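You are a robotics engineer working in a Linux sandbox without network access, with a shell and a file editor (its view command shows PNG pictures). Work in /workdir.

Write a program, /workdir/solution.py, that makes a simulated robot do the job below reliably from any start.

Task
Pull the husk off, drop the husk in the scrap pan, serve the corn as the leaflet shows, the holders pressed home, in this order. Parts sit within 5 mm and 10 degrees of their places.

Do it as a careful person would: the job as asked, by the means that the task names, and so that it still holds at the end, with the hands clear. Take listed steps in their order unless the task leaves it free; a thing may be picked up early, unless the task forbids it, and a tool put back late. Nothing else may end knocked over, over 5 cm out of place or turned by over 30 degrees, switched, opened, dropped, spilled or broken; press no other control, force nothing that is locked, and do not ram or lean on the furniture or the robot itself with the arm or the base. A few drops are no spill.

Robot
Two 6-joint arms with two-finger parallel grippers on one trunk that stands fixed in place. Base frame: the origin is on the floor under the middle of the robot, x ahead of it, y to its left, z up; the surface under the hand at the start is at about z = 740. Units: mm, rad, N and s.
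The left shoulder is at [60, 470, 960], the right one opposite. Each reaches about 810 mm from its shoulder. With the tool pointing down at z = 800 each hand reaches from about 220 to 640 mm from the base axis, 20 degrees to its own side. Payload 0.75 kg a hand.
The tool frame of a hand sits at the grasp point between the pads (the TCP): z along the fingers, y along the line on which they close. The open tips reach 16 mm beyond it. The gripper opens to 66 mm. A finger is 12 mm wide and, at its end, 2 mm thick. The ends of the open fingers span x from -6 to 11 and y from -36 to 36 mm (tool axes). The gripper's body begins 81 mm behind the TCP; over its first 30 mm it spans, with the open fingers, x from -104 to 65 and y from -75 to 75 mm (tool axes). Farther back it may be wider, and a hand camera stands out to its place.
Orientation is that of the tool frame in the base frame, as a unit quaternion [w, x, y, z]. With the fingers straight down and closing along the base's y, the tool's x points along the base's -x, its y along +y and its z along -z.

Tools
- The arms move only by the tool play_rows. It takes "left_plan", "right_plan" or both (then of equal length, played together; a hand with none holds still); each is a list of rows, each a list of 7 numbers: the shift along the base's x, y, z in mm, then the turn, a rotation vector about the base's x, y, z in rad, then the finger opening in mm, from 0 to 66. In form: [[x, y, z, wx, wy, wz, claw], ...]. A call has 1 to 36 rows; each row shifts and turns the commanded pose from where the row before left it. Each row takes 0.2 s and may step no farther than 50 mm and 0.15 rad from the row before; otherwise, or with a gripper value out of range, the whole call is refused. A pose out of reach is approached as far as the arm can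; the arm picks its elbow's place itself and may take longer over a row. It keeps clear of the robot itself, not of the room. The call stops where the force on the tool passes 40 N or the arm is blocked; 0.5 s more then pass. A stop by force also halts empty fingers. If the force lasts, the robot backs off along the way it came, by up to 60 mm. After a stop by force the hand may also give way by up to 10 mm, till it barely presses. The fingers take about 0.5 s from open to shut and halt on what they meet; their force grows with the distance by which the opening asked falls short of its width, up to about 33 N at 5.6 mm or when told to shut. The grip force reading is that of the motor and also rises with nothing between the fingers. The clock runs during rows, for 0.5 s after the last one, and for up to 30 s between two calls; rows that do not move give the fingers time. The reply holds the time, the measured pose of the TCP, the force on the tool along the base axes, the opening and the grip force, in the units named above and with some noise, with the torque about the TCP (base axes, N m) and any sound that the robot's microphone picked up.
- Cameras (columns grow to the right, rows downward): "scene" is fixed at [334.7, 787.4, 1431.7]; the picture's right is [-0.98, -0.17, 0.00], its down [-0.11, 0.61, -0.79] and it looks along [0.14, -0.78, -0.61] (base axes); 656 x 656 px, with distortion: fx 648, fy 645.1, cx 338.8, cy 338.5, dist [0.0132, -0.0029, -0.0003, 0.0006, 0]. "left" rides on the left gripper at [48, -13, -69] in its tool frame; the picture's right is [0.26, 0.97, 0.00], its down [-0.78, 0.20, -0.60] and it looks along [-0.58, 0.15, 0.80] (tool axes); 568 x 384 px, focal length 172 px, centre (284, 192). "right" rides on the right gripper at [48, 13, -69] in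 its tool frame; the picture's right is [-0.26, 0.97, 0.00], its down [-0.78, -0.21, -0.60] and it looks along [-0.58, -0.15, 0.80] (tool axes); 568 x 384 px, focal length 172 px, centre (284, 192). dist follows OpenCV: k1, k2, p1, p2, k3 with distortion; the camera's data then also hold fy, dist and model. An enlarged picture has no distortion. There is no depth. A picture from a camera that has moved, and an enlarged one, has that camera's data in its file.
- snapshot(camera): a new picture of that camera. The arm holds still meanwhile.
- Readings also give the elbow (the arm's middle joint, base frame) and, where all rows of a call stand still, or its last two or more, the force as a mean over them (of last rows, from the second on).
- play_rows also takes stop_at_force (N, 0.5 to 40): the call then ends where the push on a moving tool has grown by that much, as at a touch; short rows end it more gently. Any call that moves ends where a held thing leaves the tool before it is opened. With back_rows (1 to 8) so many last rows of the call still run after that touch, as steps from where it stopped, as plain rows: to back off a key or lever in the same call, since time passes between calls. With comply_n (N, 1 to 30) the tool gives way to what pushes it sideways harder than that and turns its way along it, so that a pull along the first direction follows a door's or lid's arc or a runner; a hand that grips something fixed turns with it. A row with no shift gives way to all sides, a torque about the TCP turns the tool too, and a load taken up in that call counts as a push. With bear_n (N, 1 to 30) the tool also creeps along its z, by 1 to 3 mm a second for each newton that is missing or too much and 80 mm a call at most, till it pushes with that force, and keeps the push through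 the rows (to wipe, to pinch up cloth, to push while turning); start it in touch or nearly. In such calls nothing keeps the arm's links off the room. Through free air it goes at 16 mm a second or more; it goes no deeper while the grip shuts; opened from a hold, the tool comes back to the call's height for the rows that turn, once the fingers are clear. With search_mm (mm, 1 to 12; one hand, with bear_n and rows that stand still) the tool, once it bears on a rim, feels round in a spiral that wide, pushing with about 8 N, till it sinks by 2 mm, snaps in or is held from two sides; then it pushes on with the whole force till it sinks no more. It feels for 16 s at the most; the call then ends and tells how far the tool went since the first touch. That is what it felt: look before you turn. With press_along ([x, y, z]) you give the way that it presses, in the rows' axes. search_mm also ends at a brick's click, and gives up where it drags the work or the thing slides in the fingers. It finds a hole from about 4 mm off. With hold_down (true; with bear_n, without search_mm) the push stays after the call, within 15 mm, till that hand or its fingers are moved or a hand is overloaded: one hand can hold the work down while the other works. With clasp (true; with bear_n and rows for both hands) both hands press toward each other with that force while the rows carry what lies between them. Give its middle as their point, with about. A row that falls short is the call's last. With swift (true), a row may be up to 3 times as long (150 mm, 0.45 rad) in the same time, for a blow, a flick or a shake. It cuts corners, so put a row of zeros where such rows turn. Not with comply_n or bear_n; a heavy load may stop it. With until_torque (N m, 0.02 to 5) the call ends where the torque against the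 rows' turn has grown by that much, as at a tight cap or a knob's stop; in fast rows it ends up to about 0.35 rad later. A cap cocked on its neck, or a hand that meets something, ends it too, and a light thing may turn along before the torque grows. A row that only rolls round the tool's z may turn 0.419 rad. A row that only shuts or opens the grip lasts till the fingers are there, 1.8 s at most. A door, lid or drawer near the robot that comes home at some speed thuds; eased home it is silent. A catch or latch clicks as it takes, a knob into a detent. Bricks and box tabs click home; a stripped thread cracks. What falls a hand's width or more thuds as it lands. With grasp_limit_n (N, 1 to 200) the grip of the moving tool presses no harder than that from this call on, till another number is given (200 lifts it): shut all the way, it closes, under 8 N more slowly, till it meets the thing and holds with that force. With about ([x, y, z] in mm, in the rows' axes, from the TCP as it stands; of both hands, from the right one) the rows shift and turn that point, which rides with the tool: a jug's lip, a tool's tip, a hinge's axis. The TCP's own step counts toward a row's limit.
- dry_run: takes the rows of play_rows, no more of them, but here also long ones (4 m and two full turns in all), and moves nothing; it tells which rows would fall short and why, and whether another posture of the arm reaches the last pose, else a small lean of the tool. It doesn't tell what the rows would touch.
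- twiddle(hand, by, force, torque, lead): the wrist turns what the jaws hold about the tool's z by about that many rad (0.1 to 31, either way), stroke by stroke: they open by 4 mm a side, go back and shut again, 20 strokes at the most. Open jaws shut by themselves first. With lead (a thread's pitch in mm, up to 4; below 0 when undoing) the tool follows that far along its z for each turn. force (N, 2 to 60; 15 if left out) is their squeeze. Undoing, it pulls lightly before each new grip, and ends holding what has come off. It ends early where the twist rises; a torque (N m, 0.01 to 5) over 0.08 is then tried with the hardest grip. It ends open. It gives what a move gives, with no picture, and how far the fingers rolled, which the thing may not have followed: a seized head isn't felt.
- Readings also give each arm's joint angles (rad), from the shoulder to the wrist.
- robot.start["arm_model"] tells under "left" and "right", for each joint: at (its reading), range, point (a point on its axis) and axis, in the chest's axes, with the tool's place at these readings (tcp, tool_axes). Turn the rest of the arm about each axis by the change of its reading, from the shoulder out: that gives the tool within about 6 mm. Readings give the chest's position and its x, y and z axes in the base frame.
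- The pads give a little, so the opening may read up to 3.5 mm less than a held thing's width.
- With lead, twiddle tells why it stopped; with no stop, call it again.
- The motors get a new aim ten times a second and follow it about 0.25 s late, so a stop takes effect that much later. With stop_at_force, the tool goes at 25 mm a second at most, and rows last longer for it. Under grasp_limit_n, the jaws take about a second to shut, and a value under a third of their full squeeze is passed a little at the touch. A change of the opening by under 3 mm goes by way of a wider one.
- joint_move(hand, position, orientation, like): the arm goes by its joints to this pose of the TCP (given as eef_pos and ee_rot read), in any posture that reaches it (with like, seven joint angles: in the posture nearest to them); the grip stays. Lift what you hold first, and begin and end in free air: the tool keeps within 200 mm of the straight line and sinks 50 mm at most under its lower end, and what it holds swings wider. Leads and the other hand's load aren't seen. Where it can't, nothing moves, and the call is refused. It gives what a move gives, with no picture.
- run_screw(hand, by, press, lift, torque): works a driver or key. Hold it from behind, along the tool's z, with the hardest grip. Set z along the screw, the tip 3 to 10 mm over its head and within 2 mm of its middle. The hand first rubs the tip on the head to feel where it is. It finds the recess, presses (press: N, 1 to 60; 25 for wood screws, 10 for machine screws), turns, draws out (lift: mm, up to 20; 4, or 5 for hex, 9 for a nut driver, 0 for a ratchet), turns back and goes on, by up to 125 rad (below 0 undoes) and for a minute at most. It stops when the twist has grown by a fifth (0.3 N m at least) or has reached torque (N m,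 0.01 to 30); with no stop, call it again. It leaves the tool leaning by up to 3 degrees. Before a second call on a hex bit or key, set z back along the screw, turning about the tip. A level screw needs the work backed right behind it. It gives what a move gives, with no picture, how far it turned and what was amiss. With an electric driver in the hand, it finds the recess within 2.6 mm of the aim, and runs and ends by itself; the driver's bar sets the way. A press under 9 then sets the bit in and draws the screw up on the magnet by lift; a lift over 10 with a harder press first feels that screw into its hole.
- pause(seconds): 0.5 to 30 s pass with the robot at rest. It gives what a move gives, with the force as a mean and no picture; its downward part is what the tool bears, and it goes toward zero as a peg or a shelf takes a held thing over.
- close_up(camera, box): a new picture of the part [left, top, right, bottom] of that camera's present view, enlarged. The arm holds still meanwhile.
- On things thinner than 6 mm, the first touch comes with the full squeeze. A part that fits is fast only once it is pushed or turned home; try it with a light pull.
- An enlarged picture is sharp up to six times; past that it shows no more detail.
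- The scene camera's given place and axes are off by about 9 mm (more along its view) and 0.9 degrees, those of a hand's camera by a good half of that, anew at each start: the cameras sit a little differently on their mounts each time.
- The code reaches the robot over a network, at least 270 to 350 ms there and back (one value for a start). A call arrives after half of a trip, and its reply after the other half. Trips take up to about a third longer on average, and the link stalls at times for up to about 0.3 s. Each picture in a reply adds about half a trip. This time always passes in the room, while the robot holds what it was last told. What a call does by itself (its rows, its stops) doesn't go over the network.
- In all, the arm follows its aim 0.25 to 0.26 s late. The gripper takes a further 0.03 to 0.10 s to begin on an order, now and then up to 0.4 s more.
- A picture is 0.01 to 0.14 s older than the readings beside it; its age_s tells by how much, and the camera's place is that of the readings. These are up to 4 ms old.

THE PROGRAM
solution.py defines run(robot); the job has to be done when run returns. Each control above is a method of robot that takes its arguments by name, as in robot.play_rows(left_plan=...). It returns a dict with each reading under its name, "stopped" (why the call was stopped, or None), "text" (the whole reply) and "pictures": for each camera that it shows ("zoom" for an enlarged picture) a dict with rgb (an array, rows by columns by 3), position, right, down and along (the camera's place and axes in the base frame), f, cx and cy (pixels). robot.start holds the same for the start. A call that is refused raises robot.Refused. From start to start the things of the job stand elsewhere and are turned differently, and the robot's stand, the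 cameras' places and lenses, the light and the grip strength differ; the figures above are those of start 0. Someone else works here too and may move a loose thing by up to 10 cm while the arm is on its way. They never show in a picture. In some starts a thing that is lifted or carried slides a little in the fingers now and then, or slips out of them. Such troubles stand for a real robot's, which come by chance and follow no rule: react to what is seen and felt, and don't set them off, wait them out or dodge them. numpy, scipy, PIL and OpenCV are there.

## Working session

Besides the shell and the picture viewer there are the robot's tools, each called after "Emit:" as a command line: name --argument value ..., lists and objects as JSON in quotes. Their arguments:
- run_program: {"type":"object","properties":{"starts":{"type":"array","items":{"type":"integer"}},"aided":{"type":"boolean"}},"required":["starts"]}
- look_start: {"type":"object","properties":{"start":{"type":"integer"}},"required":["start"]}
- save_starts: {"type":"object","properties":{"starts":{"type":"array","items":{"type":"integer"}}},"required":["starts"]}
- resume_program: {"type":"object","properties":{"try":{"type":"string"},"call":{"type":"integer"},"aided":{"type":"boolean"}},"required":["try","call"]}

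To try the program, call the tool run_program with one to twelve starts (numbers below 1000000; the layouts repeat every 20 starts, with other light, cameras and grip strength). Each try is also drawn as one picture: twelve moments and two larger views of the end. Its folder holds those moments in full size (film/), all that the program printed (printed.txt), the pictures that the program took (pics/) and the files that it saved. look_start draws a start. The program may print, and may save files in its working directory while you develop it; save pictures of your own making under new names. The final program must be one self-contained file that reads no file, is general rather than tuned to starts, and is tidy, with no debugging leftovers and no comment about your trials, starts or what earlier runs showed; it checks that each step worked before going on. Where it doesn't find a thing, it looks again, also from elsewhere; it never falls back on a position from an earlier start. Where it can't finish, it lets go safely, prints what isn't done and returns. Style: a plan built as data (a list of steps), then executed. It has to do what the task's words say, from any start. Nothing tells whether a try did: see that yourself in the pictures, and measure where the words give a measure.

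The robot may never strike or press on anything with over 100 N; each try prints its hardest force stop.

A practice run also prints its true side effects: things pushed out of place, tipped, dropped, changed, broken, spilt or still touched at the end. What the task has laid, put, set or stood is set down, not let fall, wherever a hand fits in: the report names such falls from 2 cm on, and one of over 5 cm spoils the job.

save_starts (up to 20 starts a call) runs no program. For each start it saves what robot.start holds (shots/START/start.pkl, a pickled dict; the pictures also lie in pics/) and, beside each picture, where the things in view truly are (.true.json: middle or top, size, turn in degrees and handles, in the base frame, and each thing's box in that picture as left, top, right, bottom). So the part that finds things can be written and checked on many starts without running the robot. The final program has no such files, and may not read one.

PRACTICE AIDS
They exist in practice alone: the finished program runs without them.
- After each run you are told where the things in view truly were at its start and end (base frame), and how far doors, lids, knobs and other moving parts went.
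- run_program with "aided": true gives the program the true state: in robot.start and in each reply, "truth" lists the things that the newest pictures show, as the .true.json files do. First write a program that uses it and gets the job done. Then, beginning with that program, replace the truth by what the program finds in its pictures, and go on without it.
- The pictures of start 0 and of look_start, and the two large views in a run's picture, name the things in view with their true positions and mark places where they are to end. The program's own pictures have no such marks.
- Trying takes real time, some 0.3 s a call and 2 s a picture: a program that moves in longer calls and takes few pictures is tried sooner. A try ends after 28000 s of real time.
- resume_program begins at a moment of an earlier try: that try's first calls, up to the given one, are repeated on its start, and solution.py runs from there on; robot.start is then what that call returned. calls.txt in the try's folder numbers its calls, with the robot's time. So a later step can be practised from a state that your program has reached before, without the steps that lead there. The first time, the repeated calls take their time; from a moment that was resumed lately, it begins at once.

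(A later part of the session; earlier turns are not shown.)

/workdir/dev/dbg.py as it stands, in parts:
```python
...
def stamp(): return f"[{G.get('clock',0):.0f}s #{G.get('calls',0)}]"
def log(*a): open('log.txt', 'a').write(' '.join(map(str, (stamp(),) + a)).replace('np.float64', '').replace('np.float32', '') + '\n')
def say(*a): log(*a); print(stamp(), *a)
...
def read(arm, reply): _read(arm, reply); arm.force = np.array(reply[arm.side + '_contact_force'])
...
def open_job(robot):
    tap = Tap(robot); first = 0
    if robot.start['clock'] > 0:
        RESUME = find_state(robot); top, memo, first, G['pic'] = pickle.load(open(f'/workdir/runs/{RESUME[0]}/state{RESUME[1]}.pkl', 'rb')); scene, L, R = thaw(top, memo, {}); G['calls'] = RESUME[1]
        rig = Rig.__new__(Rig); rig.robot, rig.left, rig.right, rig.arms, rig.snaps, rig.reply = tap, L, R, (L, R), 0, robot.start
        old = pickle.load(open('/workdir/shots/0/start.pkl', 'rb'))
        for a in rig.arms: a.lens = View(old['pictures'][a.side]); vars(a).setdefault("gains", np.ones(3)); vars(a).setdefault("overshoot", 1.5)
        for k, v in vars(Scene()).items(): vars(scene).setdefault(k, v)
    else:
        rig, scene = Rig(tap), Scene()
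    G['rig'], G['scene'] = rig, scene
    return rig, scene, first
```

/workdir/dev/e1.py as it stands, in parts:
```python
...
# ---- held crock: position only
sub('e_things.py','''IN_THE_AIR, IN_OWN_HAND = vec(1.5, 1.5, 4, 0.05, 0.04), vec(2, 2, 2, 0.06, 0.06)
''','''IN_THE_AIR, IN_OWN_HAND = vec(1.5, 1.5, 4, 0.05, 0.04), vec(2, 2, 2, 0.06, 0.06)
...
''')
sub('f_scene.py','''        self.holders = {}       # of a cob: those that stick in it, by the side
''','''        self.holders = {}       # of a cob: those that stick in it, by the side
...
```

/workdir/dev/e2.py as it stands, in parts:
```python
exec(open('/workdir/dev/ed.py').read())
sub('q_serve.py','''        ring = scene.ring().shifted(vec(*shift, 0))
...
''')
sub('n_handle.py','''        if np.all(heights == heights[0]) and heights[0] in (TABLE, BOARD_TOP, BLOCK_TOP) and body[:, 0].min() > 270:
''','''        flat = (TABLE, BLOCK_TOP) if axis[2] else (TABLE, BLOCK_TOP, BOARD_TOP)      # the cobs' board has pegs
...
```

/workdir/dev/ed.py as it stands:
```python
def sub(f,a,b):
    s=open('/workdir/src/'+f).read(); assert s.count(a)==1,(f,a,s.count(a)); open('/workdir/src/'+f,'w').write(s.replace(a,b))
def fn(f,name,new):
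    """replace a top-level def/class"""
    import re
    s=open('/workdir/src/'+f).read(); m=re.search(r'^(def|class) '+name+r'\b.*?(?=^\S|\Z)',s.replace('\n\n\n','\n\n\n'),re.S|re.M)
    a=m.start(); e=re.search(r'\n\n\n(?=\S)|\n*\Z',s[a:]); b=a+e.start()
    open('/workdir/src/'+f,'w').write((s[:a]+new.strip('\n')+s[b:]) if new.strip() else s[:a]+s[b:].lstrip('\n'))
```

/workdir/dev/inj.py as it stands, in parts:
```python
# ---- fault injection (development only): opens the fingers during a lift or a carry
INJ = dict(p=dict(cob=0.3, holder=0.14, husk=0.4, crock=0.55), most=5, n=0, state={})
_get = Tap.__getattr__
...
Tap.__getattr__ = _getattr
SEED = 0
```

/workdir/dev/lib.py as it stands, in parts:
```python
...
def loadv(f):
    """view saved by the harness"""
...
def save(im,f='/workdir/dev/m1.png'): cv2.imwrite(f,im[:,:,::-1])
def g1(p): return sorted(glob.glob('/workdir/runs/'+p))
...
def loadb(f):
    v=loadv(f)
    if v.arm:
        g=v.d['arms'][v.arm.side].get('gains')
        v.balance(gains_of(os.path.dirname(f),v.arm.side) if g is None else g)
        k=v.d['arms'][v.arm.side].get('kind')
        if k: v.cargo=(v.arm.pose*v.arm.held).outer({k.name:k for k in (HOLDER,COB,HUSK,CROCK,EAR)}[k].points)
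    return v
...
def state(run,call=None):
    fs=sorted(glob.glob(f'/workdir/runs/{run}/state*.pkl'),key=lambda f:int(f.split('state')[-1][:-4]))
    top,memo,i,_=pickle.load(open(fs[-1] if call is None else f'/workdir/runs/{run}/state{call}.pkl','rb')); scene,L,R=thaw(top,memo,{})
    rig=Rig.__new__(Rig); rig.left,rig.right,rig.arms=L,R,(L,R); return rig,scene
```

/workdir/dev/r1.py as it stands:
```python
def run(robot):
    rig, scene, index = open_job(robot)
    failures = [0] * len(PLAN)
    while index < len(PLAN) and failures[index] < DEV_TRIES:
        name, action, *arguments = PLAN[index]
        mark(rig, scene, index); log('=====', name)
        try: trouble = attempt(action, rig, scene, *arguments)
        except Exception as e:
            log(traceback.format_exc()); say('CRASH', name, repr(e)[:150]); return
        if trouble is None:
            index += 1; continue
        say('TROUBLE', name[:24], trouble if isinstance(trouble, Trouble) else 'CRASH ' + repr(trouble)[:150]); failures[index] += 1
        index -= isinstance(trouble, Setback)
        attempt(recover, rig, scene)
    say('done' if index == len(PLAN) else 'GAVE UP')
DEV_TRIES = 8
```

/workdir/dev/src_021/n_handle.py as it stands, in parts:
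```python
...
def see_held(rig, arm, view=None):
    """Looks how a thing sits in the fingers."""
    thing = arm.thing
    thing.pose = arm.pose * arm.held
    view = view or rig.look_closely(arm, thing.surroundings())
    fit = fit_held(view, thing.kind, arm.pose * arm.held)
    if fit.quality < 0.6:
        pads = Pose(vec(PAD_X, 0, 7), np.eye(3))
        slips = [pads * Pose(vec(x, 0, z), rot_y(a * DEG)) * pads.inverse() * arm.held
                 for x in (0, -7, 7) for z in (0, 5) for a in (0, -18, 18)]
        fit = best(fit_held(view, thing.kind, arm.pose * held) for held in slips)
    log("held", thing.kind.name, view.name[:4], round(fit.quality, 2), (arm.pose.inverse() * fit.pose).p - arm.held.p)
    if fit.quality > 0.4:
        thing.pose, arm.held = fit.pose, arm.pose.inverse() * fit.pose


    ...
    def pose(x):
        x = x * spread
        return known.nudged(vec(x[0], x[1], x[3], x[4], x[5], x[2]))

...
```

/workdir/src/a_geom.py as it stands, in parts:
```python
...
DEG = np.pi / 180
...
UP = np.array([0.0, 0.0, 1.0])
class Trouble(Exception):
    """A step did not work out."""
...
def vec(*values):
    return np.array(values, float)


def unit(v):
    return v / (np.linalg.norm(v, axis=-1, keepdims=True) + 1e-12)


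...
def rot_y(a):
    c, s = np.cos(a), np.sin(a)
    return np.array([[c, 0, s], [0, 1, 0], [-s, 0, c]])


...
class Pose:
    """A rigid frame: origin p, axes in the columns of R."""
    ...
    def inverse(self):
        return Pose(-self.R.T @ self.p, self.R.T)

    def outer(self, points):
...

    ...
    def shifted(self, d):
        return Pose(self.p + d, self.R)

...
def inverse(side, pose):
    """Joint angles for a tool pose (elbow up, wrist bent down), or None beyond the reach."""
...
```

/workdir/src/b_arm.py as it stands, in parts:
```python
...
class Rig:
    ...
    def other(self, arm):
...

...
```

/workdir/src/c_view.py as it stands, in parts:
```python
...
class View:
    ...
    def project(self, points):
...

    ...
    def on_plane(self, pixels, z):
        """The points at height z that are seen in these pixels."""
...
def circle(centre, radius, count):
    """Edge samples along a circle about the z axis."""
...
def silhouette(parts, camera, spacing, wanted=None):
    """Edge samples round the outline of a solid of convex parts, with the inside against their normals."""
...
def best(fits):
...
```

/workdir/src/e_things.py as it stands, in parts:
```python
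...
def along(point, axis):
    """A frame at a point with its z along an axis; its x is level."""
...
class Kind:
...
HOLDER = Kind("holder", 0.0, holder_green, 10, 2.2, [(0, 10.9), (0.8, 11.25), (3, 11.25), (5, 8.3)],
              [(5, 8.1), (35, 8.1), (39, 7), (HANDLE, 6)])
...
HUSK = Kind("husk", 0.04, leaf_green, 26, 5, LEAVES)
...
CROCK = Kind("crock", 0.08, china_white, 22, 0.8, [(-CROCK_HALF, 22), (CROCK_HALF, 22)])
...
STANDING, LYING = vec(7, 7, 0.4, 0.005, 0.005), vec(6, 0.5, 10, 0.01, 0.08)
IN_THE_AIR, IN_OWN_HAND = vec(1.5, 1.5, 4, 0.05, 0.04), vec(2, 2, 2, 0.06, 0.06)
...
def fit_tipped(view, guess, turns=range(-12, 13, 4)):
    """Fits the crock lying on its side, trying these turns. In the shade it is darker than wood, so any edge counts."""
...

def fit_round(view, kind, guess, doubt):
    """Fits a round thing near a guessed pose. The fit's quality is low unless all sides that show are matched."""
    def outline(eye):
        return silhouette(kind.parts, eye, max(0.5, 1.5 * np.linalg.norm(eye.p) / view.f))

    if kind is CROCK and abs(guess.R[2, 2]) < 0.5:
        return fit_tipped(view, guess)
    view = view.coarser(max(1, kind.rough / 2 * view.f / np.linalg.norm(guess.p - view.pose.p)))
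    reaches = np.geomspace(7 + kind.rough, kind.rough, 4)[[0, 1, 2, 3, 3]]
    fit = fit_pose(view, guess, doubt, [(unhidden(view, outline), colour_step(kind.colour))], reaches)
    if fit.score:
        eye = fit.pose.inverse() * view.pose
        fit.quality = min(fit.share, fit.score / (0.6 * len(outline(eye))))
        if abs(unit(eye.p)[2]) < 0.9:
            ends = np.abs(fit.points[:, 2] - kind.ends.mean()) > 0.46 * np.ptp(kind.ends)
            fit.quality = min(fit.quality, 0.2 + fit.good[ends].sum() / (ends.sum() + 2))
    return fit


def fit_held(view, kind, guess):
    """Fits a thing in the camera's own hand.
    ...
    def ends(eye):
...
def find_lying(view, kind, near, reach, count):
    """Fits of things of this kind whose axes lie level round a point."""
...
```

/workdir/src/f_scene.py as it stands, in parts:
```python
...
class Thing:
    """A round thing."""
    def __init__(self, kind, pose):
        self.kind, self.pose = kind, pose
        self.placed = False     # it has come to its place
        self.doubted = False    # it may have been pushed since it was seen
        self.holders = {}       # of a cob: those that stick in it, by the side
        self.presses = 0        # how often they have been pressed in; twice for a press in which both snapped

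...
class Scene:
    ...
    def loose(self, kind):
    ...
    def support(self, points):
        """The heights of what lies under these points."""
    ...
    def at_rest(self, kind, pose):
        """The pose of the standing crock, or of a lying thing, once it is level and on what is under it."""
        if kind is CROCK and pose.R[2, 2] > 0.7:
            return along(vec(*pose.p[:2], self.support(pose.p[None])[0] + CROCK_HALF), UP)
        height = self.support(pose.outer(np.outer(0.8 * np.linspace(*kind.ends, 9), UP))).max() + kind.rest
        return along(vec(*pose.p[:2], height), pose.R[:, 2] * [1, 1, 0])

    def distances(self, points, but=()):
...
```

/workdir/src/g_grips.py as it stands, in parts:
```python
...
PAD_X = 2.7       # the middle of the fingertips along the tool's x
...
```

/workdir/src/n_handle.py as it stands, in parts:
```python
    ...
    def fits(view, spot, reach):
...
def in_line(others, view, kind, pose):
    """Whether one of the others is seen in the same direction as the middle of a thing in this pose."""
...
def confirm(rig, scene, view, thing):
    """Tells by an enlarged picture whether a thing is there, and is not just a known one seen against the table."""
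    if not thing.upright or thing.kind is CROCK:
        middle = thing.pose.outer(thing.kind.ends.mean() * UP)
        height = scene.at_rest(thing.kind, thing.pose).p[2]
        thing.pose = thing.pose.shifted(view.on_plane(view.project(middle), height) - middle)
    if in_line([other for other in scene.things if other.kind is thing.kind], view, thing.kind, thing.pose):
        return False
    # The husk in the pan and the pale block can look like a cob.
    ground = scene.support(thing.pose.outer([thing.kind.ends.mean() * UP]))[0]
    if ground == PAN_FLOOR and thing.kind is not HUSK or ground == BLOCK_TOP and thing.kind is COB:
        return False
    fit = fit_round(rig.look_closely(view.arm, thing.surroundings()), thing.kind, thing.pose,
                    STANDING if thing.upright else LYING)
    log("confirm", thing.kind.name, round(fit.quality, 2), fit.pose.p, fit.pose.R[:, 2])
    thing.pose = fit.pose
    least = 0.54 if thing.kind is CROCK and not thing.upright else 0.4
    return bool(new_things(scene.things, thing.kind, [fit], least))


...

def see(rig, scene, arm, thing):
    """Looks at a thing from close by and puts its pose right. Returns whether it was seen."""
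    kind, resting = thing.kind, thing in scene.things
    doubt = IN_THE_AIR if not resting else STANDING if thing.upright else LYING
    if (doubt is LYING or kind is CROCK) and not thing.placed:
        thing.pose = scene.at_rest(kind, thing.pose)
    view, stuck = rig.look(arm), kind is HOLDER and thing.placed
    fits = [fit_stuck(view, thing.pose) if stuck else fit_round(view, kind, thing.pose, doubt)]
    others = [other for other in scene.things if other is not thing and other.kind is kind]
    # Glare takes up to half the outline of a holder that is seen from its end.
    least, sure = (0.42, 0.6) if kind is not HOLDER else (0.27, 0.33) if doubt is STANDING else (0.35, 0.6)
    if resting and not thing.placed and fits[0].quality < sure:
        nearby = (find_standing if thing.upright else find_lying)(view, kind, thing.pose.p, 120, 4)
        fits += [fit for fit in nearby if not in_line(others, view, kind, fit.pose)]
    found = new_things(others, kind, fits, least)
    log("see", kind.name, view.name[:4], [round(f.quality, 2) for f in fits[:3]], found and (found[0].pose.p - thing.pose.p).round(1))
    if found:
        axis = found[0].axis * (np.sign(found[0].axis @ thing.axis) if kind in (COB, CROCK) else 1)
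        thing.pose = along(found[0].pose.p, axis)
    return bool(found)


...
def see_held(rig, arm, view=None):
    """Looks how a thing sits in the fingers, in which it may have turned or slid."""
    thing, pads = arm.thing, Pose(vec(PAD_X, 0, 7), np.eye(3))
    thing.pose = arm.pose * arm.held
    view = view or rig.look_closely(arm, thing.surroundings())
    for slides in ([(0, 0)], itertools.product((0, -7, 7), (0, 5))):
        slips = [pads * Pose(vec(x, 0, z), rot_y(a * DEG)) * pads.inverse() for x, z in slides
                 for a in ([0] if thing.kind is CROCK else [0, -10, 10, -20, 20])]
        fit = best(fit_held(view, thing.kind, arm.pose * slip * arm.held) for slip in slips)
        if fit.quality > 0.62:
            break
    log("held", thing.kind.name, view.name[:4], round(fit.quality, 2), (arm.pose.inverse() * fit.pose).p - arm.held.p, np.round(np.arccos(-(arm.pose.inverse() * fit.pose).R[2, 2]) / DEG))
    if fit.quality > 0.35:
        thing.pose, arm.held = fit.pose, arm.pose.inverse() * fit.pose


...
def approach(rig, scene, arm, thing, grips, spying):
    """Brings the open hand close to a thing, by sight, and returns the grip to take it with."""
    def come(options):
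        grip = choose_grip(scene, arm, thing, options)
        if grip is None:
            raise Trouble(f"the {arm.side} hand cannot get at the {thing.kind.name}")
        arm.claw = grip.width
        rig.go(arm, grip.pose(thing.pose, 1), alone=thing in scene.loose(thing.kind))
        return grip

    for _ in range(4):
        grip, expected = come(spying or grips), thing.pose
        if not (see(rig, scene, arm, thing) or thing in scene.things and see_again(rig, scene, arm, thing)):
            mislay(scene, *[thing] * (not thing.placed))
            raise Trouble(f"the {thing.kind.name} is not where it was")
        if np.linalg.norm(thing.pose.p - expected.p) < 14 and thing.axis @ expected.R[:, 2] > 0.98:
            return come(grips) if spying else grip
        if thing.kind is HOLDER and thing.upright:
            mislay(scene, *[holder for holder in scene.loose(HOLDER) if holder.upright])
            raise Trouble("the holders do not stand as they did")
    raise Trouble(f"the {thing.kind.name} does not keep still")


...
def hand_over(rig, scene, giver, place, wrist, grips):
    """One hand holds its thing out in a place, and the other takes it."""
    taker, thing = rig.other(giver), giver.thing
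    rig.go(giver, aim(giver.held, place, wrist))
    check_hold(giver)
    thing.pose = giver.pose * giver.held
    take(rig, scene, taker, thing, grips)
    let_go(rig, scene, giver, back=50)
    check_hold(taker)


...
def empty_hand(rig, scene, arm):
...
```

View /workdir/dev/m1.png

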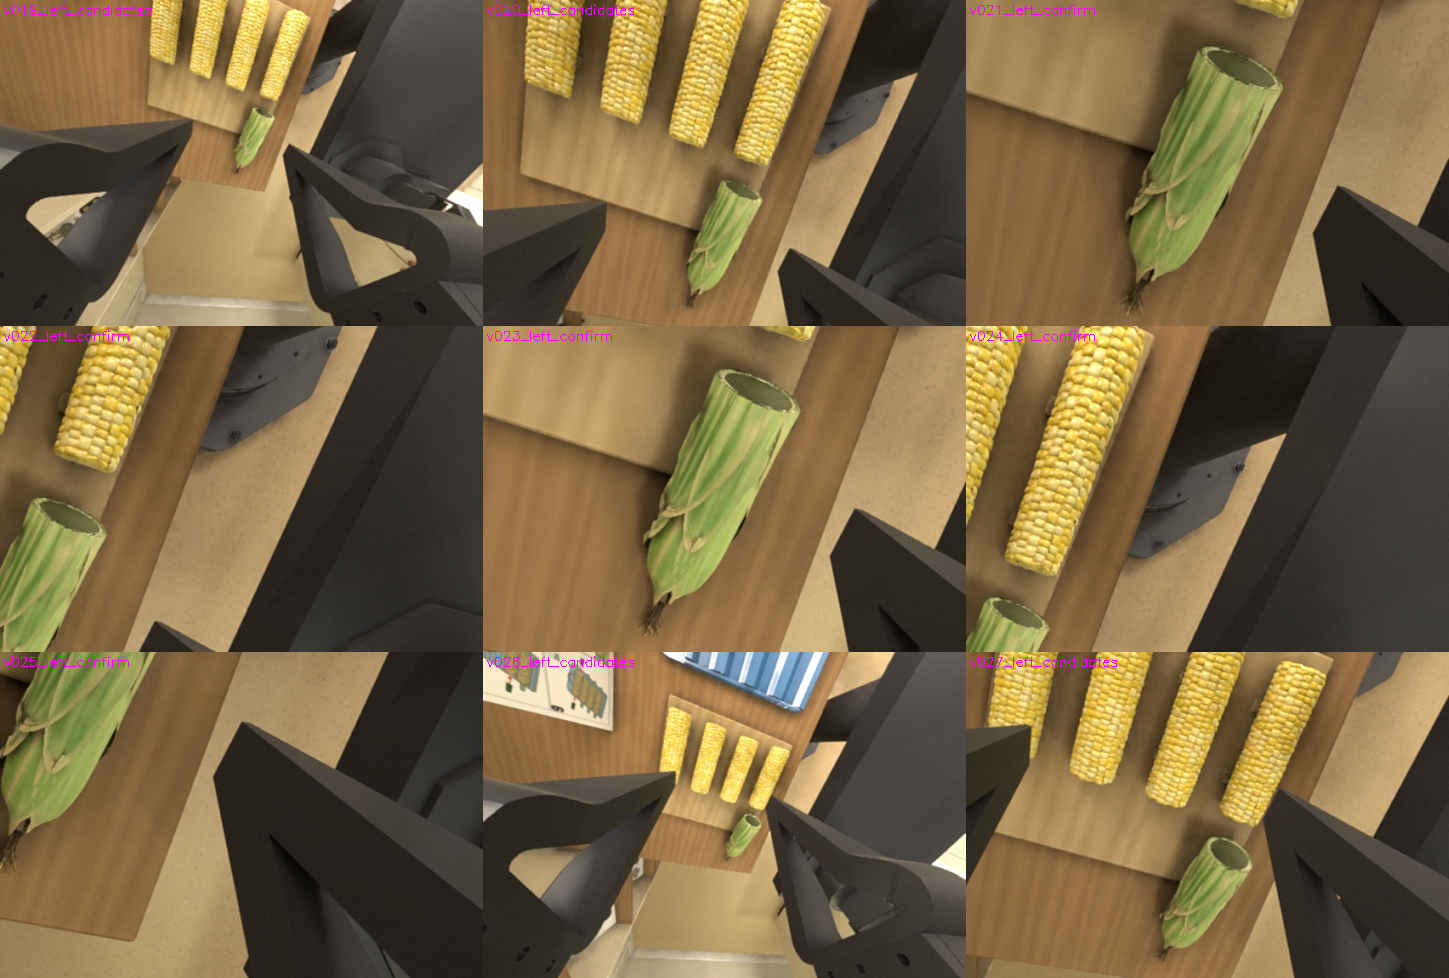

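```bash
cd /workdir; python3 - <<'E'
exec(open('/workdir/dev/ed.py').read())
sub('f_scene.py','''        """The pose of the standing crock, or of a lying thing, once it is level and on what is under it."""''',
'''        """The pose of the standing crock, or of a lying thing, on what is under it. Over an edge, it lies tilted."""''')
sub('f_scene.py','''        height = self.support(pose.outer(np.outer(0.8 * np.linspace(*kind.ends, 9), UP))).max() + kind.rest
        return along(vec(*pose.p[:2], height), pose.R[:, 2] * [1, 1, 0])
''','''        axis, middle = unit(pose.R[:, 2] * [1, 1, 0]), kind.ends.mean()
        spots, slopes = np.ptp(kind.ends) * np.linspace(-0.4, 0.4, 17), np.linspace(-0.25, 0.25, 51)
        under = self.support(pose.p + np.outer(middle + spots, axis))
        heights = (under - np.outer(slopes, spots)).max(1) + kind.rest
        lowest = (heights + 6 * np.abs(slopes)).argmin()
        return along(vec(*pose.p[:2], heights[lowest] - slopes[lowest] * middle), axis + slopes[lowest] * UP)
''')
sub('f_scene.py','''        self.holders = {} ''','''        self.offers = 0         # how often it has been held out to the other hand
        self.holders = {} ''')
sub('n_handle.py','''        middle = thing.pose.outer(thing.kind.ends.mean() * UP)
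        height = scene.at_rest(thing.kind, thing.pose).p[2]
        thing.pose = thing.pose.shifted(view.on_plane(view.project(middle), height) - middle)
''','''        middle = thing.kind.ends.mean() * UP
        pixel, rest = view.project(thing.pose.outer(middle)), scene.at_rest(thing.kind, thing.pose)
        thing.pose = rest.shifted(view.on_plane(pixel, rest.outer(middle)[2]) - rest.outer(middle))
''')
sub('n_handle.py','''def see(rig, scene, arm, thing):''','''def slid_poses(arm, far=True):
    """Poses to which what a hand holds may have come by turning between the pads; if far, by sliding as well."""
    pads = Pose(vec(PAD_X, 0, 7), np.eye(3))
    slides = itertools.product((0, -7, 7), (0, 5)) if far else [(0, 0)]
    turns = [0] if arm.thing.kind is CROCK else [0, -10, 10, -20, 20]
    return [arm.pose * pads * Pose(vec(x, 0, z), rot_y(a * DEG)) * pads.inverse() * arm.held
            for x, z in slides for a in turns]


def see(rig, scene, arm, thing):''')
sub('n_handle.py','''        fits += [fit for fit in nearby if not in_line(others, view, kind, fit.pose)]
''','''        fits += [fit for fit in nearby if not in_line(others, view, kind, fit.pose)]
    elif not resting and fits[0].quality < least + 0.1:
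        fits += [fit_round(view, kind, pose, doubt) for pose in slid_poses(rig.other(arm))]
''')
sub('n_handle.py','''    thing, pads = arm.thing, Pose(vec(PAD_X, 0, 7), np.eye(3))
''','''    thing = arm.thing
''')
sub('n_handle.py','''    for slides in ([(0, 0)], itertools.product((0, -7, 7), (0, 5))):
        slips = [pads * Pose(vec(x, 0, z), rot_y(a * DEG)) * pads.inverse() for x, z in slides
                 for a in ([0] if thing.kind is CROCK else [0, -10, 10, -20, 20])]
        fit = best(fit_held(view, thing.kind, arm.pose * slip * arm.held) for slip in slips)
''','''    for far in (False, True):
        fit = best(fit_held(view, thing.kind, pose) for pose in slid_poses(arm, far))
''')
sub('n_handle.py','''        if thing.kind is HOLDER and thing.upright:
            mislay''','''        if thing in scene.loose(HOLDER) and thing.upright:
            mislay''')
sub('n_handle.py','''    """One hand holds its thing out in a place, and the other takes it."""
    taker, thing = rig.other(giver), giver.thing
''','''    """One hand holds its thing out in a place, and the other takes it. If that fails twice, it is laid down."""
    taker, thing = rig.other(giver), giver.thing
    thing.offers += 1
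    if thing.offers % 3 == 0:
        empty_hand(rig, scene, giver)
        raise Trouble(f"the {thing.kind.name} cannot be passed on as it is held")
''')
E
sed -i 's/        for k, v in vars(Scene()).items(): vars(scene).setdefault(k, v)/&\n        Thing.offers = 0/' dev/dbg.py
cd dev; cat > t102.py <<'E'
from lib import *
rig,scene=state('039_start141',59)
print([ (t['name'],t['centre']) for t in loadv(g1('039_start141/v029*png')[0]).truth if 'husk' in t['name']])
P=along(vec(331.6,393,778),vec(.2,1,0)); R=scene.at_rest(HUSK,P); print(R.p,R.R[:,2], R.outer([0,0,48]))
ims=[]
for n in (21,23,28,29):
    v=loadb(g1(f'039_start141/v{n:03d}*png')[0])
    for G in (P,R):
        f=fit_round(v,HUSK,G,LYING); print(n,round(f.quality,2),f.pose.outer([0,0,48]),f.pose.R[:,2])
v=loadb(g1('039_start141/v030*png')[0]); L=v.arms['left']; L.thing=Thing(HUSK,None)
print([ (t['name'],t['centre']) for t in v.truth if 'husk' in t['name']], (L.pose*L.held).outer([0,0,48]))
fs=sorted([fit_round(v,HUSK,p,IN_THE_AIR) for p in slid_poses(L)],key=lambda f:-f.quality)
for f in fs[:4]: print(round(f.quality,2),f.pose.outer([0,0,48]),f.pose.R[:,2])
im=v.rgb.copy()
for P_,c in ((L.pose*L.held,(255,0,0)),(fs[0].pose,(0,0,255))):
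    e=silhouette(HUSK.parts,P_.inverse()*v.pose,2)
    for p in v.project(P_.outer(e[:,:3])): cv2.circle(im,(int(p[0]),int(p[1])),1,c,-1)
save(im)
E
python3 t102.py
```

```text
[('husk', [348.0, 472.0, 773.0])]
[331.6 393.  778. ] [0.2  0.98 0.  ] [341.01 440.07 778.  ]
21 0.34 [338.97 440.39 778.02] [0.16 0.99 0.  ]
21 0.34 [338.97 440.39 778.02] [0.16 0.99 0.  ]
23 0.37 [338.99 440.67 778.02] [0.15 0.99 0.  ]
23 0.37 [338.99 440.67 778.02] [0.15 0.99 0.  ]
28 0.41 [336.67 436.73 777.98] [ 0.22  0.98 -0.  ]
28 0.41 [336.67 436.73 777.98] [ 0.22  0.98 -0.  ]
29 0.61 [339.97 447.5  777.82] [ 0.18  0.98 -0.  ]
29 0.61 [339.97 447.5  777.82] [ 0.18  0.98 -0.  ]
[('husk', [391.0, 181.0, 844.0])] [383.47 148.82 849.41]
0.85 [386.92 162.88 847.62] [ 0.09  0.95 -0.29]
0.81 [386.71 163.02 845.81] [ 0.09  0.95 -0.29]
0.71 [387.75 164.05 847.23] [ 0.12  0.98 -0.18]
0.5 [388.8  163.51 847.58] [0.13 0.99 0.02]
```

View /workdir/dev/m1.png

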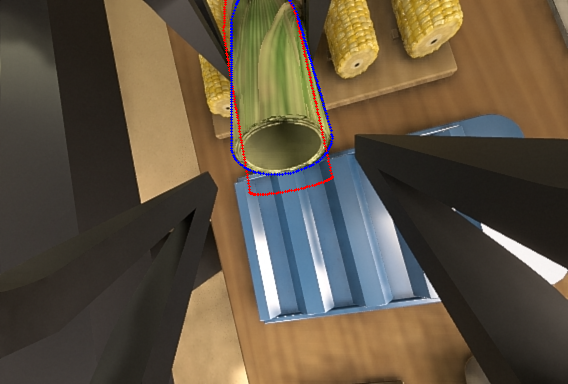

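```bash
cd /workdir/dev; cat > t103.py <<'E'
from lib import *
rig,scene=state('039_start141',59)
P=along(vec(331.6,393,778),vec(.2,1,0))
for n in (21,23,28,29):
    v=loadb(g1(f'039_start141/v{n:03d}*png')[0])
    for name,G,D in (('wide',P,LYING*[1,4,1,15,1]),('shift',scene.at_rest(HUSK,P.shifted(12*P.R[:,2])),LYING),('shiftw',scene.at_rest(HUSK,P.shifted(12*P.R[:,2])),LYING*[1,4,1,15,1])):
        f=fit_round(v,HUSK,G,D); print(n,name,round(f.quality,2),f.pose.outer([0,0,48]),f.pose.R[:,2])
for n,P in ((22,along(vec(221.7,293,766),vec(0,1,0))),(24,along(vec(220.8,224.4,766),vec(0,1,0))),(25,along(vec(221.2,452.6,766),vec(0,1,0)))):
    v=loadb(g1(f'039_start141/v{n:03d}*png')[0]); f=fit_round(v,HUSK,P,LYING*[1,4,1,15,1]); print('ghost',n,round(f.quality,2))
E
python3 t103.py; grep -h "husk" ../runs/039_start137/log.txt | cut -c1-120; grep -n "TABLE =" -A3 ../src/*.py | head
```

```text
21 wide 0.39 [339.   440.53 778.02] [ 0.15  0.99 -0.01]
21 shift 0.78 [341.44 453.33 776.41] [ 0.14  0.98 -0.15]
21 shiftw 0.91 [339.46 454.31 770.55] [ 0.09  0.96 -0.26]
23 wide 0.89 [338.67 454.38 767.51] [ 0.1   0.97 -0.22]
23 shift 0.78 [341.42 453.45 776.38] [ 0.14  0.98 -0.15]
23 shiftw 0.91 [339.45 454.38 770.49] [ 0.09  0.96 -0.26]
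28 wide 0.41 [336.4  442.85 774.84] [ 0.18  0.98 -0.08]
28 shift 0.69 [341.45 458.03 775.79] [ 0.17  0.97 -0.15]
28 shiftw 0.93 [337.43 457.82 770.13] [ 0.09  0.96 -0.27]
29 wide 0.74 [338.91 449.11 773.39] [ 0.11  0.98 -0.15]
29 shift 0.75 [340.64 451.13 776.92] [ 0.13  0.98 -0.15]
29 shiftw 0.88 [339.71 451.11 775.4 ] [ 0.1   0.97 -0.22]
ghost 22 0.29
ghost 24 0.33
ghost 25 0.3
[83s #36] ===== pull the husk off
[118s #54] ===== drop the husk in the scrap pan
[125s #58] INJECT drop left husk [342.4 447.7 849.5]
  File "solution.py", line 1953, in drop_husk
[127s #59] TROUBLE drop the husk in the scr a move was cut short: the held thing left the tool
[129s #61] ===== drop the husk in the scrap pan
[136s #68] search husk v021 [(0.69), (0.17), (0.27), (0.19), (0.25), (0.33), (0.26), (0.12), (0.12), (0.12), (0.12)]
[136s #69] confirm husk 0.64 [420.8 401.5 778. ] [-0.3  1.  -0. ]
[141s #71] see husk v023 [(0.62)] [ 0.1  0.2 -0. ]
[154s #79] shut left husk 52.3 [-5.3 -2.  -2.8]
[157s #81] INJECT drop left husk [401.5 459.9 879.5]
  File "solution.py", line 1953, in drop_husk
[158s #82] TROUBLE drop the husk in the scr a move was cut short: the held thing left the tool
[161s #84] ===== drop the husk in the scrap pan
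[167s #91] search husk v026 [(0.61), (0.18), (0.27), (0.36), (0.35), (0.13), (0.26), (0.2), (0.08), (0.12), (0.09)]
[167s #92] confirm husk 0.56 [428.5 405.2 778. ] [-0.3  1.  -0. ]
[172s #94] see husk v028 [(0.61)] [-0.9  0.3 -0.1]
[179s #98] shut left husk 51.7 [-0.4 -0.1 -1.8]
[186s #101] see husk v029 [(0.59)] [-0.9  3.1  0.1]
[192s #104] shut right husk 51.5 [-0.1 -0.5 -0.4]
../src/a_geom.py:20:TABLE = 740.0
../src/a_geom.py-21-UP = np.array([0.0, 0.0, 1.0])
../src/a_geom.py-22-
../src/a_geom.py-23-
```

```bash
cd /workdir; python3 - <<'E'
exec(open('/workdir/dev/ed.py').read())
sub('e_things.py','''def fit_round(view, kind, guess, doubt):''','''def fit_husk(view, guess):
    """Fits the husk where it lies; it may have tipped onto its tapered end."""
    axis, middle = unit(guess.R[:, 2] * [1, 1, 0]) - 0.22 * UP, HUSK.ends.mean()
    tipped = along(guess.outer((middle + 10) * UP) - 4 * UP - middle * axis, axis)
    return best(fit_round(view, HUSK, pose, LYING * [1, 4, 1, 10, 1]) for pose in (guess, tipped))


def fit_round(view, kind, guess, doubt):''')
sub('e_things.py','''        return fit_tipped(view, guess)
    view = view''','''        return fit_tipped(view, guess)
    if kind is HUSK and doubt is LYING:
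        return fit_husk(view, guess)
    view = view''')
E
cd dev; cat > t103.py <<'E'
from lib import *
for run,ns in (('039_start141',(19,20,27,29)),('039_start137',(21,23,26,28))):
  for n in ns:
    v=loadb(g1(f'{run}/v{n:03d}*png')[0]); t=time.time()
    fs=sorted(find_lying(v,HUSK,vec(380,420,774),150,8),key=lambda f:-f.quality)
    print(n,[round(f.quality,2) for f in fs[:4]],fs[0].pose.outer([0,0,48]),fs[0].pose.R[:,2],[t['centre'] for t in v.truth if 'husk' in t['name']],round(time.time()-t,1))
E
python3 t103.py | sed 's/np.float64//g'; cd ..; sed -i 's/^SEED = 0/SEED = 1/; s/cob=0.3, holder=0.14, husk=0.4, crock=0.55), most=5/cob=0.12, holder=0.3, husk=0.5, crock=0.6), most=7/' dev/inj.py;  dev/mk.sh dev/inj.py dev/r1.py
```

```text
19 [(0.82), (0.24), (0.17), (0.16)] [339.28 454.22 771.24] [ 0.1   0.97 -0.22] [[348.0, 472.0, 773.0]] 0.8
20 [(0.88), (0.27), (0.22), (0.21)] [339.07 454.61 769.49] [ 0.1   0.96 -0.25] [[348.0, 472.0, 773.0]] 0.7
27 [(0.92), (0.31), (0.27), (0.24)] [336.49 459.03 768.1 ] [ 0.09  0.96 -0.25] [[348.0, 472.0, 773.0]] 0.7
29 [(0.76), (0.44), (0.25), (0.25)] [339.68 449.34 773.45] [ 0.09  0.98 -0.16] [[348.0, 472.0, 773.0]] 0.7
21 [(0.91), (0.38), (0.33), (0.28)] [406.56 451.55 767.97] [-0.26  0.93 -0.26] [[401.0, 469.0, 771.0]] 0.7
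23 [(0.93), (0.38), (0.27), (0.26)] [407.07 448.45 771.72] [-0.26  0.95 -0.19] [[401.0, 469.0, 771.0]] 0.7
26 [(0.88), (0.36), (0.35), (0.35)] [415.56 454.8  763.86] [-0.26  0.95 -0.2 ] [[410.0, 473.0, 770.0]] 0.7
28 [(0.82), (0.44), (0.28), (0.25)] [415.14 451.81 770.64] [-0.25  0.95 -0.19] [[410.0, 473.0, 770.0]] 0.7
2797 solution.py
```

Emit:
run_program --starts '[141,145,146,147,148,149]' --aided true

```text
start 141: the program ran to its end; ended at 637 s after 342 calls; force stops 0; side effects: cob holder2 is still touched; picture: runs/040_start141/film.png
truly, at the start (base frame, mm): husk middle [336.0, 329.0, 778.0], turned -96.0 degrees; scrap pan inside top [527.0, -286.0, 744.0], turned 80.0 degrees; corn server middle [455.0, 10.0, 749.0], turned -94.0 degrees; trimmed cob middle [330.0, 262.0, 778.0], turned 86.0 degrees; trimmed cob middle [408.0, 265.0, 774.0], turned -100.0 degrees; trimmed cob middle [484.0, 258.0, 774.0], turned -100.0 degrees; trimmed cob middle [561.0, 252.0, 774.0], turned -100.0 degrees; butter crock middle [354.0, -389.0, 770.0], turned -93.0 degrees; corn holder middle [341.0, -185.0, 786.0], turned -93.0 degrees; corn holder middle [339.0, -231.0, 786.0], turned -93.0 degrees; corn holder middle [336.0, -277.0, 786.0], turned -93.0 degrees; corn holder middle [334.0, -323.0, 786.0], turned -93.0 degrees; corn holder middle [389.0, -188.0, 786.0], turned -93.0 degrees; corn holder middle [387.0, -234.0, 786.0], turned -93.0 degrees; corn holder middle [384.0, -279.0, 786.0], turned -93.0 degrees; corn holder middle [382.0, -325.0, 786.0], turned -93.0 degrees
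truly, at the end (base frame, mm): husk middle [526.0, -285.0, 771.0], turned 170.0 degrees; scrap pan inside top [527.0, -286.0, 744.0], turned 80.0 degrees; corn server middle [444.0, 21.0, 749.0], turned -93.0 degrees; trimmed cob middle [318.0, 29.0, 771.0], turned -3.0 degrees; trimmed cob middle [382.0, 23.0, 770.0], turned -4.0 degrees; trimmed cob middle [449.0, 21.0, 770.0], turned -147.0 degrees; trimmed cob middle [561.0, 252.0, 774.0], turned -41.0 degrees; butter crock middle [354.0, -389.0, 770.0], turned -93.0 degrees; corn holder middle [313.0, -56.0, 770.0], turned 177.0 degrees; corn holder middle [376.0, -62.0, 770.0], turned 176.0 degrees; corn holder middle [373.0, 122.0, 868.0], turned -91.0 degrees; corn holder middle [334.0, -323.0, 786.0], turned -93.0 degrees; corn holder middle [323.0, 114.0, 771.0], turned -6.0 degrees; corn holder middle [388.0, 108.0, 770.0], turned 175.0 degrees; corn holder middle [350.0, -296.0, 786.0], turned -73.0 degrees; corn holder middle [382.0, -326.0, 786.0], turned -93.0 degrees
[571s #304] INJECT drop right holder [ 388.1 -291.1  877.2]
[573s #305] TROUBLE press the holders of cob a move was cut short: the held thing left the tool
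[625s #335] TROUBLE press the holders of cob the right hand cannot get at the holder
[627s #336] TROUBLE press the holders of cob what is needed next is out of reach
[628s #337] TROUBLE press the holders of cob what is needed next is out of reach
[630s #338] TROUBLE press the holders of cob what is needed next is out of reach
[632s #339] TROUBLE press the holders of cob what is needed next is out of reach
[633s #340] TROUBLE press the holders of cob what is needed next is out of reach
[635s #341] TROUBLE press the holders of cob what is needed next is out of reach
[637s #342] GAVE UP

start 145: the program ran to its end; ended at 996 s after 509 calls; force stops 0; side effects: none; picture: runs/040_start145/film.png
truly, at the start (base frame, mm): husk middle [330.0, 315.0, 778.0], turned -91.0 degrees; scrap pan inside top [529.0, -263.0, 744.0], turned 87.0 degrees; corn server middle [441.0, 15.0, 749.0], turned -81.0 degrees; trimmed cob middle [330.0, 248.0, 778.0], turned 91.0 degrees; trimmed cob middle [407.0, 257.0, 774.0], turned -95.0 degrees; trimmed cob middle [484.0, 257.0, 774.0], turned -95.0 degrees; trimmed cob middle [561.0, 257.0, 774.0], turned -96.0 degrees; butter crock middle [376.0, -374.0, 770.0], turned -86.0 degrees; corn holder middle [338.0, -173.0, 786.0], turned -86.0 degrees; corn holder middle [341.0, -219.0, 786.0], turned -86.0 degrees; corn holder middle [344.0, -264.0, 786.0], turned -86.0 degrees; corn holder middle [347.0, -310.0, 786.0], turned -86.0 degrees; corn holder middle [386.0, -170.0, 786.0], turned -86.0 degrees; corn holder middle [389.0, -215.0, 786.0], turned -86.0 degrees; corn holder middle [392.0, -261.0, 786.0], turned -86.0 degrees; corn holder middle [395.0, -307.0, 786.0], turned -86.0 degrees
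truly, at the end (base frame, mm): husk middle [529.0, -259.0, 771.0], turned -2.0 degrees; scrap pan inside top [529.0, -263.0, 744.0], turned 87.0 degrees; corn server middle [437.0, 25.0, 749.0], turned -81.0 degrees; trimmed cob middle [312.0, 6.0, 770.0], turned -107.0 degrees; trimmed cob middle [376.0, 13.0, 770.0], turned 10.0 degrees; trimmed cob middle [439.0, 24.0, 770.0], turned 9.0 degrees; trimmed cob middle [502.0, 35.0, 770.0], turned 9.0 degrees; butter crock middle [569.0, 45.0, 766.0], turned 4.0 degrees; corn holder middle [453.0, -60.0, 770.0], turned -171.0 degrees; corn holder middle [515.0, -49.0, 770.0], turned -171.0 degrees; corn holder middle [298.0, 90.0, 770.0], turned 3.0 degrees; corn holder middle [362.0, 97.0, 770.0], turned 9.0 degrees; corn holder middle [425.0, 108.0, 770.0], turned 7.0 degrees; corn holder middle [488.0, 119.0, 770.0], turned 10.0 degrees; holder board middle [369.0, -276.0, 758.0], turned -86.0 degrees; cob board middle [445.0, 295.0, 748.0], turned -90.0 degrees
[749s #384] INJECT drop right holder [ 343.7 -315.   829.3]
[751s #385] TROUBLE press the holders of cob a move was cut short: the held thing left the tool
[924s #473] TROUBLE set the butter crock in  a move was cut short: stopped in row 9 (left hand): the held thing left the tool; the commanded pose is now the measured one
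[995s #509] done

start 146: the program ran to its end; ended at 212 s after 116 calls; force stops 0; side effects: none; picture: runs/040_start146/film.png
truly, at the start (base frame, mm): husk middle [330.0, 315.0, 778.0], turned -91.0 degrees; scrap pan inside top [530.0, -290.0, 744.0], turned 90.0 degrees; corn server middle [438.0, 7.0, 749.0], turned -85.0 degrees; trimmed cob middle [330.0, 248.0, 778.0], turned 90.0 degrees; trimmed cob middle [407.0, 257.0, 774.0], turned -96.0 degrees; trimmed cob middle [484.0, 256.0, 774.0], turned -96.0 degrees; trimmed cob middle [561.0, 256.0, 774.0], turned -96.0 degrees; butter crock middle [355.0, -387.0, 770.0], turned -99.0 degrees; corn holder middle [363.0, -182.0, 786.0], turned -99.0 degrees; corn holder middle [355.0, -228.0, 786.0], turned -99.0 degrees; corn holder middle [348.0, -273.0, 786.0], turned -99.0 degrees; corn holder middle [341.0, -319.0, 786.0], turned -99.0 degrees; corn holder middle [410.0, -190.0, 786.0], turned -99.0 degrees; corn holder middle [403.0, -235.0, 786.0], turned -99.0 degrees; corn holder middle [396.0, -281.0, 786.0], turned -99.0 degrees; corn holder middle [389.0, -326.0, 786.0], turned -99.0 degrees
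truly, at the end (base frame, mm): husk middle [524.0, -289.0, 771.0], turned 5.0 degrees; scrap pan inside top [530.0, -290.0, 744.0], turned 90.0 degrees; corn server middle [438.0, 7.0, 749.0], turned -85.0 degrees; trimmed cob middle [331.0, 251.0, 774.0], turned -92.0 degrees; trimmed cob middle [407.0, 257.0, 774.0], turned -92.0 degrees; trimmed cob middle [484.0, 256.0, 774.0], turned -92.0 degrees; trimmed cob middle [561.0, 256.0, 774.0], turned -92.0 degrees; butter crock middle [355.0, -387.0, 770.0], turned -99.0 degrees; corn holder middle [363.0, -182.0, 786.0], turned -99.0 degrees; corn holder middle [355.0, -228.0, 786.0], turned -99.0 degrees; corn holder middle [348.0, -273.0, 786.0], turned -99.0 degrees; corn holder middle [341.0, -319.0, 786.0], turned -99.0 degrees; corn holder middle [410.0, -190.0, 786.0], turned -99.0 degrees; corn holder middle [403.0, -235.0, 786.0], turned -99.0 degrees; corn holder middle [396.0, -281.0, 786.0], turned -99.0 degrees; corn holder middle [389.0, -326.0, 786.0], turned -99.0 degrees
[130s #60] INJECT drop left husk [338.2 449.7 853.5]
[131s #61] TROUBLE drop the husk in the scr a move was cut short: the held thing left the tool
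[185s #93] TROUBLE drop the husk in the scr the husk is not seen in the pan
[191s #100] TROUBLE drop the husk in the scr the left hand cannot get at the husk
[197s #103] TROUBLE drop the husk in the scr the left hand cannot get at the husk
[200s #106] TROUBLE drop the husk in the scr the left hand cannot get at the husk
[203s #109] TROUBLE drop the husk in the scr the left hand cannot get at the husk
[207s #112] TROUBLE drop the husk in the scr the left hand cannot get at the husk
[210s #115] TROUBLE drop the husk in the scr the left hand cannot get at the husk
[212s #116] GAVE UP

start 147: the program ran to its end; ended at 888 s after 488 calls; force stops 0; side effects: none; picture: runs/040_start147/film.png
truly, at the start (base frame, mm): husk middle [330.0, 315.0, 778.0], turned -91.0 degrees; scrap pan inside top [528.0, -280.0, 744.0], turned 89.0 degrees; corn server middle [451.0, 12.0, 749.0], turned -75.0 degrees; trimmed cob middle [330.0, 248.0, 778.0], turned 91.0 degrees; trimmed cob middle [407.0, 257.0, 774.0], turned -95.0 degrees; trimmed cob middle [484.0, 257.0, 774.0], turned -95.0 degrees; trimmed cob middle [561.0, 257.0, 774.0], turned -96.0 degrees; butter crock middle [353.0, -391.0, 770.0], turned -94.0 degrees; corn holder middle [344.0, -187.0, 786.0], turned -94.0 degrees; corn holder middle [341.0, -233.0, 786.0], turned -94.0 degrees; corn holder middle [337.0, -279.0, 786.0], turned -94.0 degrees; corn holder middle [334.0, -325.0, 786.0], turned -94.0 degrees; corn holder middle [392.0, -191.0, 786.0], turned -94.0 degrees; corn holder middle [389.0, -237.0, 786.0], turned -94.0 degrees; corn holder middle [385.0, -282.0, 786.0], turned -94.0 degrees; corn holder middle [382.0, -328.0, 786.0], turned -94.0 degrees
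truly, at the end (base frame, mm): husk middle [528.0, -275.0, 771.0], turned 154.0 degrees; scrap pan inside top [528.0, -280.0, 744.0], turned 89.0 degrees; corn server middle [451.0, 12.0, 749.0], turned -75.0 degrees; trimmed cob middle [329.0, -21.0, 770.0], turned -30.0 degrees; trimmed cob middle [391.0, -4.0, 770.0], turned 15.0 degrees; trimmed cob middle [454.0, 12.0, 771.0], turned 14.0 degrees; trimmed cob middle [515.0, 29.0, 771.0], turned 14.0 degrees; butter crock middle [581.0, 45.0, 766.0], turned -41.0 degrees; corn holder middle [351.0, -103.0, 770.0], turned -165.0 degrees; corn holder middle [413.0, -86.0, 770.0], turned -165.0 degrees; corn holder middle [475.0, -71.0, 771.0], turned -166.0 degrees; corn holder middle [537.0, -53.0, 770.0], turned -165.0 degrees; corn holder middle [308.0, 62.0, 770.0], turned 12.0 degrees; corn holder middle [369.0, 78.0, 770.0], turned 14.0 degrees; corn holder middle [433.0, 94.0, 771.0], turned -165.0 degrees; corn holder middle [494.0, 112.0, 771.0], turned 15.0 degrees
[832s #452] INJECT drop left crock [299.6 133.5 811.9]
[834s #453] TROUBLE set the butter crock in  a move was cut short: the held thing left the tool
[888s #488] done

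start 148: the program ran to its end; ended at 975 s after 510 calls; force stops 0; side effects: none; picture: runs/040_start148/film.png
truly, at the start (base frame, mm): husk middle [336.0, 336.0, 778.0], turned -96.0 degrees; scrap pan inside top [530.0, -290.0, 744.0], turned 90.0 degrees; corn server middle [440.0, 9.0, 749.0], turned -99.0 degrees; trimmed cob middle [329.0, 269.0, 778.0], turned 85.0 degrees; trimmed cob middle [407.0, 271.0, 774.0], turned -101.0 degrees; trimmed cob middle [484.0, 264.0, 774.0], turned -101.0 degrees; trimmed cob middle [560.0, 257.0, 774.0], turned -101.0 degrees; butter crock middle [334.0, -376.0, 770.0], turned -103.0 degrees; corn holder middle [358.0, -173.0, 786.0], turned -103.0 degrees; corn holder middle [347.0, -218.0, 786.0], turned -103.0 degrees; corn holder middle [337.0, -263.0, 786.0], turned -103.0 degrees; corn holder middle [326.0, -308.0, 786.0], turned -103.0 degrees; corn holder middle [405.0, -185.0, 786.0], turned -103.0 degrees; corn holder middle [394.0, -229.0, 786.0], turned -103.0 degrees; corn holder middle [383.0, -274.0, 786.0], turned -103.0 degrees; corn holder middle [373.0, -319.0, 786.0], turned -103.0 degrees
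truly, at the end (base frame, mm): husk middle [530.0, -287.0, 771.0], turned 92.0 degrees; scrap pan inside top [530.0, -290.0, 744.0], turned 90.0 degrees; corn server middle [429.0, 26.0, 749.0], turned -99.0 degrees; trimmed cob middle [306.0, 45.0, 771.0], turned -8.0 degrees; trimmed cob middle [367.0, 26.0, 770.0], turned -123.0 degrees; trimmed cob middle [431.0, 26.0, 770.0], turned 171.0 degrees; trimmed cob middle [494.0, 17.0, 770.0], turned -9.0 degrees; butter crock middle [561.0, 5.0, 766.0], turned -129.0 degrees; corn holder middle [294.0, -39.0, 770.0], turned 172.0 degrees; corn holder middle [356.0, -58.0, 770.0], turned 172.0 degrees; corn holder middle [419.0, -58.0, 770.0], turned 171.0 degrees; corn holder middle [481.0, -67.0, 770.0], turned 171.0 degrees; corn holder middle [318.0, 130.0, 770.0], turned -13.0 degrees; corn holder middle [379.0, 111.0, 770.0], turned -8.0 degrees; corn holder middle [444.0, 110.0, 770.0], turned -9.0 degrees; corn holder middle [507.0, 101.0, 770.0], turned -5.0 degrees
[136s #61] INJECT drop left husk [351.9 454.7 848.6]
[138s #62] TROUBLE drop the husk in the scr a move was cut short: the held thing left the tool
[551s #284] INJECT drop left cob [465.3 181.6 902.9]
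[553s #285] TROUBLE lay cob 3 in its groove a move was cut short: the held thing left the tool
[901s #474] INJECT drop right crock [ 332.8 -381.3  819.9]
[902s #475] TROUBLE set the butter crock in  a move was cut short: the held thing left the tool
[975s #510] done

start 149: the program ran to its end; ended at 867 s after 471 calls; force stops 0; side effects: none; picture: runs/040_start149/film.png
truly, at the start (base frame, mm): husk middle [332.0, 333.0, 778.0], turned -93.0 degrees; scrap pan inside top [525.0, -280.0, 744.0], turned 96.0 degrees; corn server middle [460.0, -1.0, 749.0], turned -95.0 degrees; trimmed cob middle [330.0, 266.0, 778.0], turned 89.0 degrees; trimmed cob middle [408.0, 273.0, 774.0], turned -97.0 degrees; trimmed cob middle [485.0, 270.0, 774.0], turned -97.0 degrees; trimmed cob middle [562.0, 268.0, 774.0], turned -97.0 degrees; butter crock middle [365.0, -388.0, 770.0], turned -90.0 degrees; corn holder middle [341.0, -185.0, 786.0], turned -90.0 degrees; corn holder middle [341.0, -231.0, 786.0], turned -90.0 degrees; corn holder middle [341.0, -277.0, 786.0], turned -90.0 degrees; corn holder middle [341.0, -323.0, 786.0], turned -90.0 degrees; corn holder middle [389.0, -185.0, 786.0], turned -90.0 degrees; corn holder middle [389.0, -231.0, 786.0], turned -90.0 degrees; corn holder middle [389.0, -277.0, 786.0], turned -90.0 degrees; corn holder middle [389.0, -323.0, 786.0], turned -90.0 degrees
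truly, at the end (base frame, mm): husk middle [521.0, -272.0, 771.0], turned 8.0 degrees; scrap pan inside top [525.0, -280.0, 744.0], turned 96.0 degrees; corn server middle [442.0, 23.0, 749.0], turned -94.0 degrees; trimmed cob middle [316.0, 32.0, 770.0], turned -132.0 degrees; trimmed cob middle [380.0, 24.0, 771.0], turned -4.0 degrees; trimmed cob middle [444.0, 23.0, 771.0], turned -4.0 degrees; trimmed cob middle [510.0, 17.0, 770.0], turned 176.0 degrees; butter crock middle [366.0, -388.0, 770.0], turned -90.0 degrees; corn holder middle [322.0, 117.0, 770.0], turned -8.0 degrees; corn holder middle [310.0, -53.0, 770.0], turned 176.0 degrees; corn holder middle [374.0, -60.0, 770.0], turned 176.0 degrees; corn holder middle [439.0, -62.0, 771.0], turned 176.0 degrees; corn holder middle [446.0, -226.0, 750.0], turned 174.0 degrees; corn holder middle [385.0, 109.0, 770.0], turned -179.0 degrees; corn holder middle [424.0, -233.0, 762.0], turned 8.0 degrees; corn holder middle [449.0, 108.0, 771.0], turned 131.0 degrees
[252s #120] INJECT drop right holder [ 399.1 -193.7  856. ]
[253s #121] TROUBLE press the holders of cob a move was cut short: the held thing left the tool
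[470s #241] INJECT drop right holder [ 338.3 -285.5  828. ]
[471s #242] TROUBLE press the holders of cob a move was cut short: the held thing left the tool
[501s #258] INJECT drop right holder [ 338.6 -284.4  827.9]
[503s #259] TROUBLE press the holders of cob a move was cut short: the held thing left the tool
[673s #358] INJECT drop right holder [ 400.5 -286.2  848.6]
[674s #359] TROUBLE press the holders of cob a move was cut short: the held thing left the tool
[852s #462] TROUBLE press the holders of cob what is needed next is out of reach
[857s #464] TROUBLE press the holders of cob what is needed next is out of reach
[858s #465] TROUBLE press the holders of cob what is needed next is out of reach
[860s #466] TROUBLE press the holders of cob what is needed next is out of reach
[861s #467] TROUBLE press the holders of cob what is needed next is out of reach
[862s #468] TROUBLE press the holders of cob what is needed next is out of reach
[864s #469] TROUBLE press the holders of cob what is needed next is out of reach
[865s #470] TROUBLE press the holders of cob what is needed next is out of reach
[867s #471] GAVE UP
```

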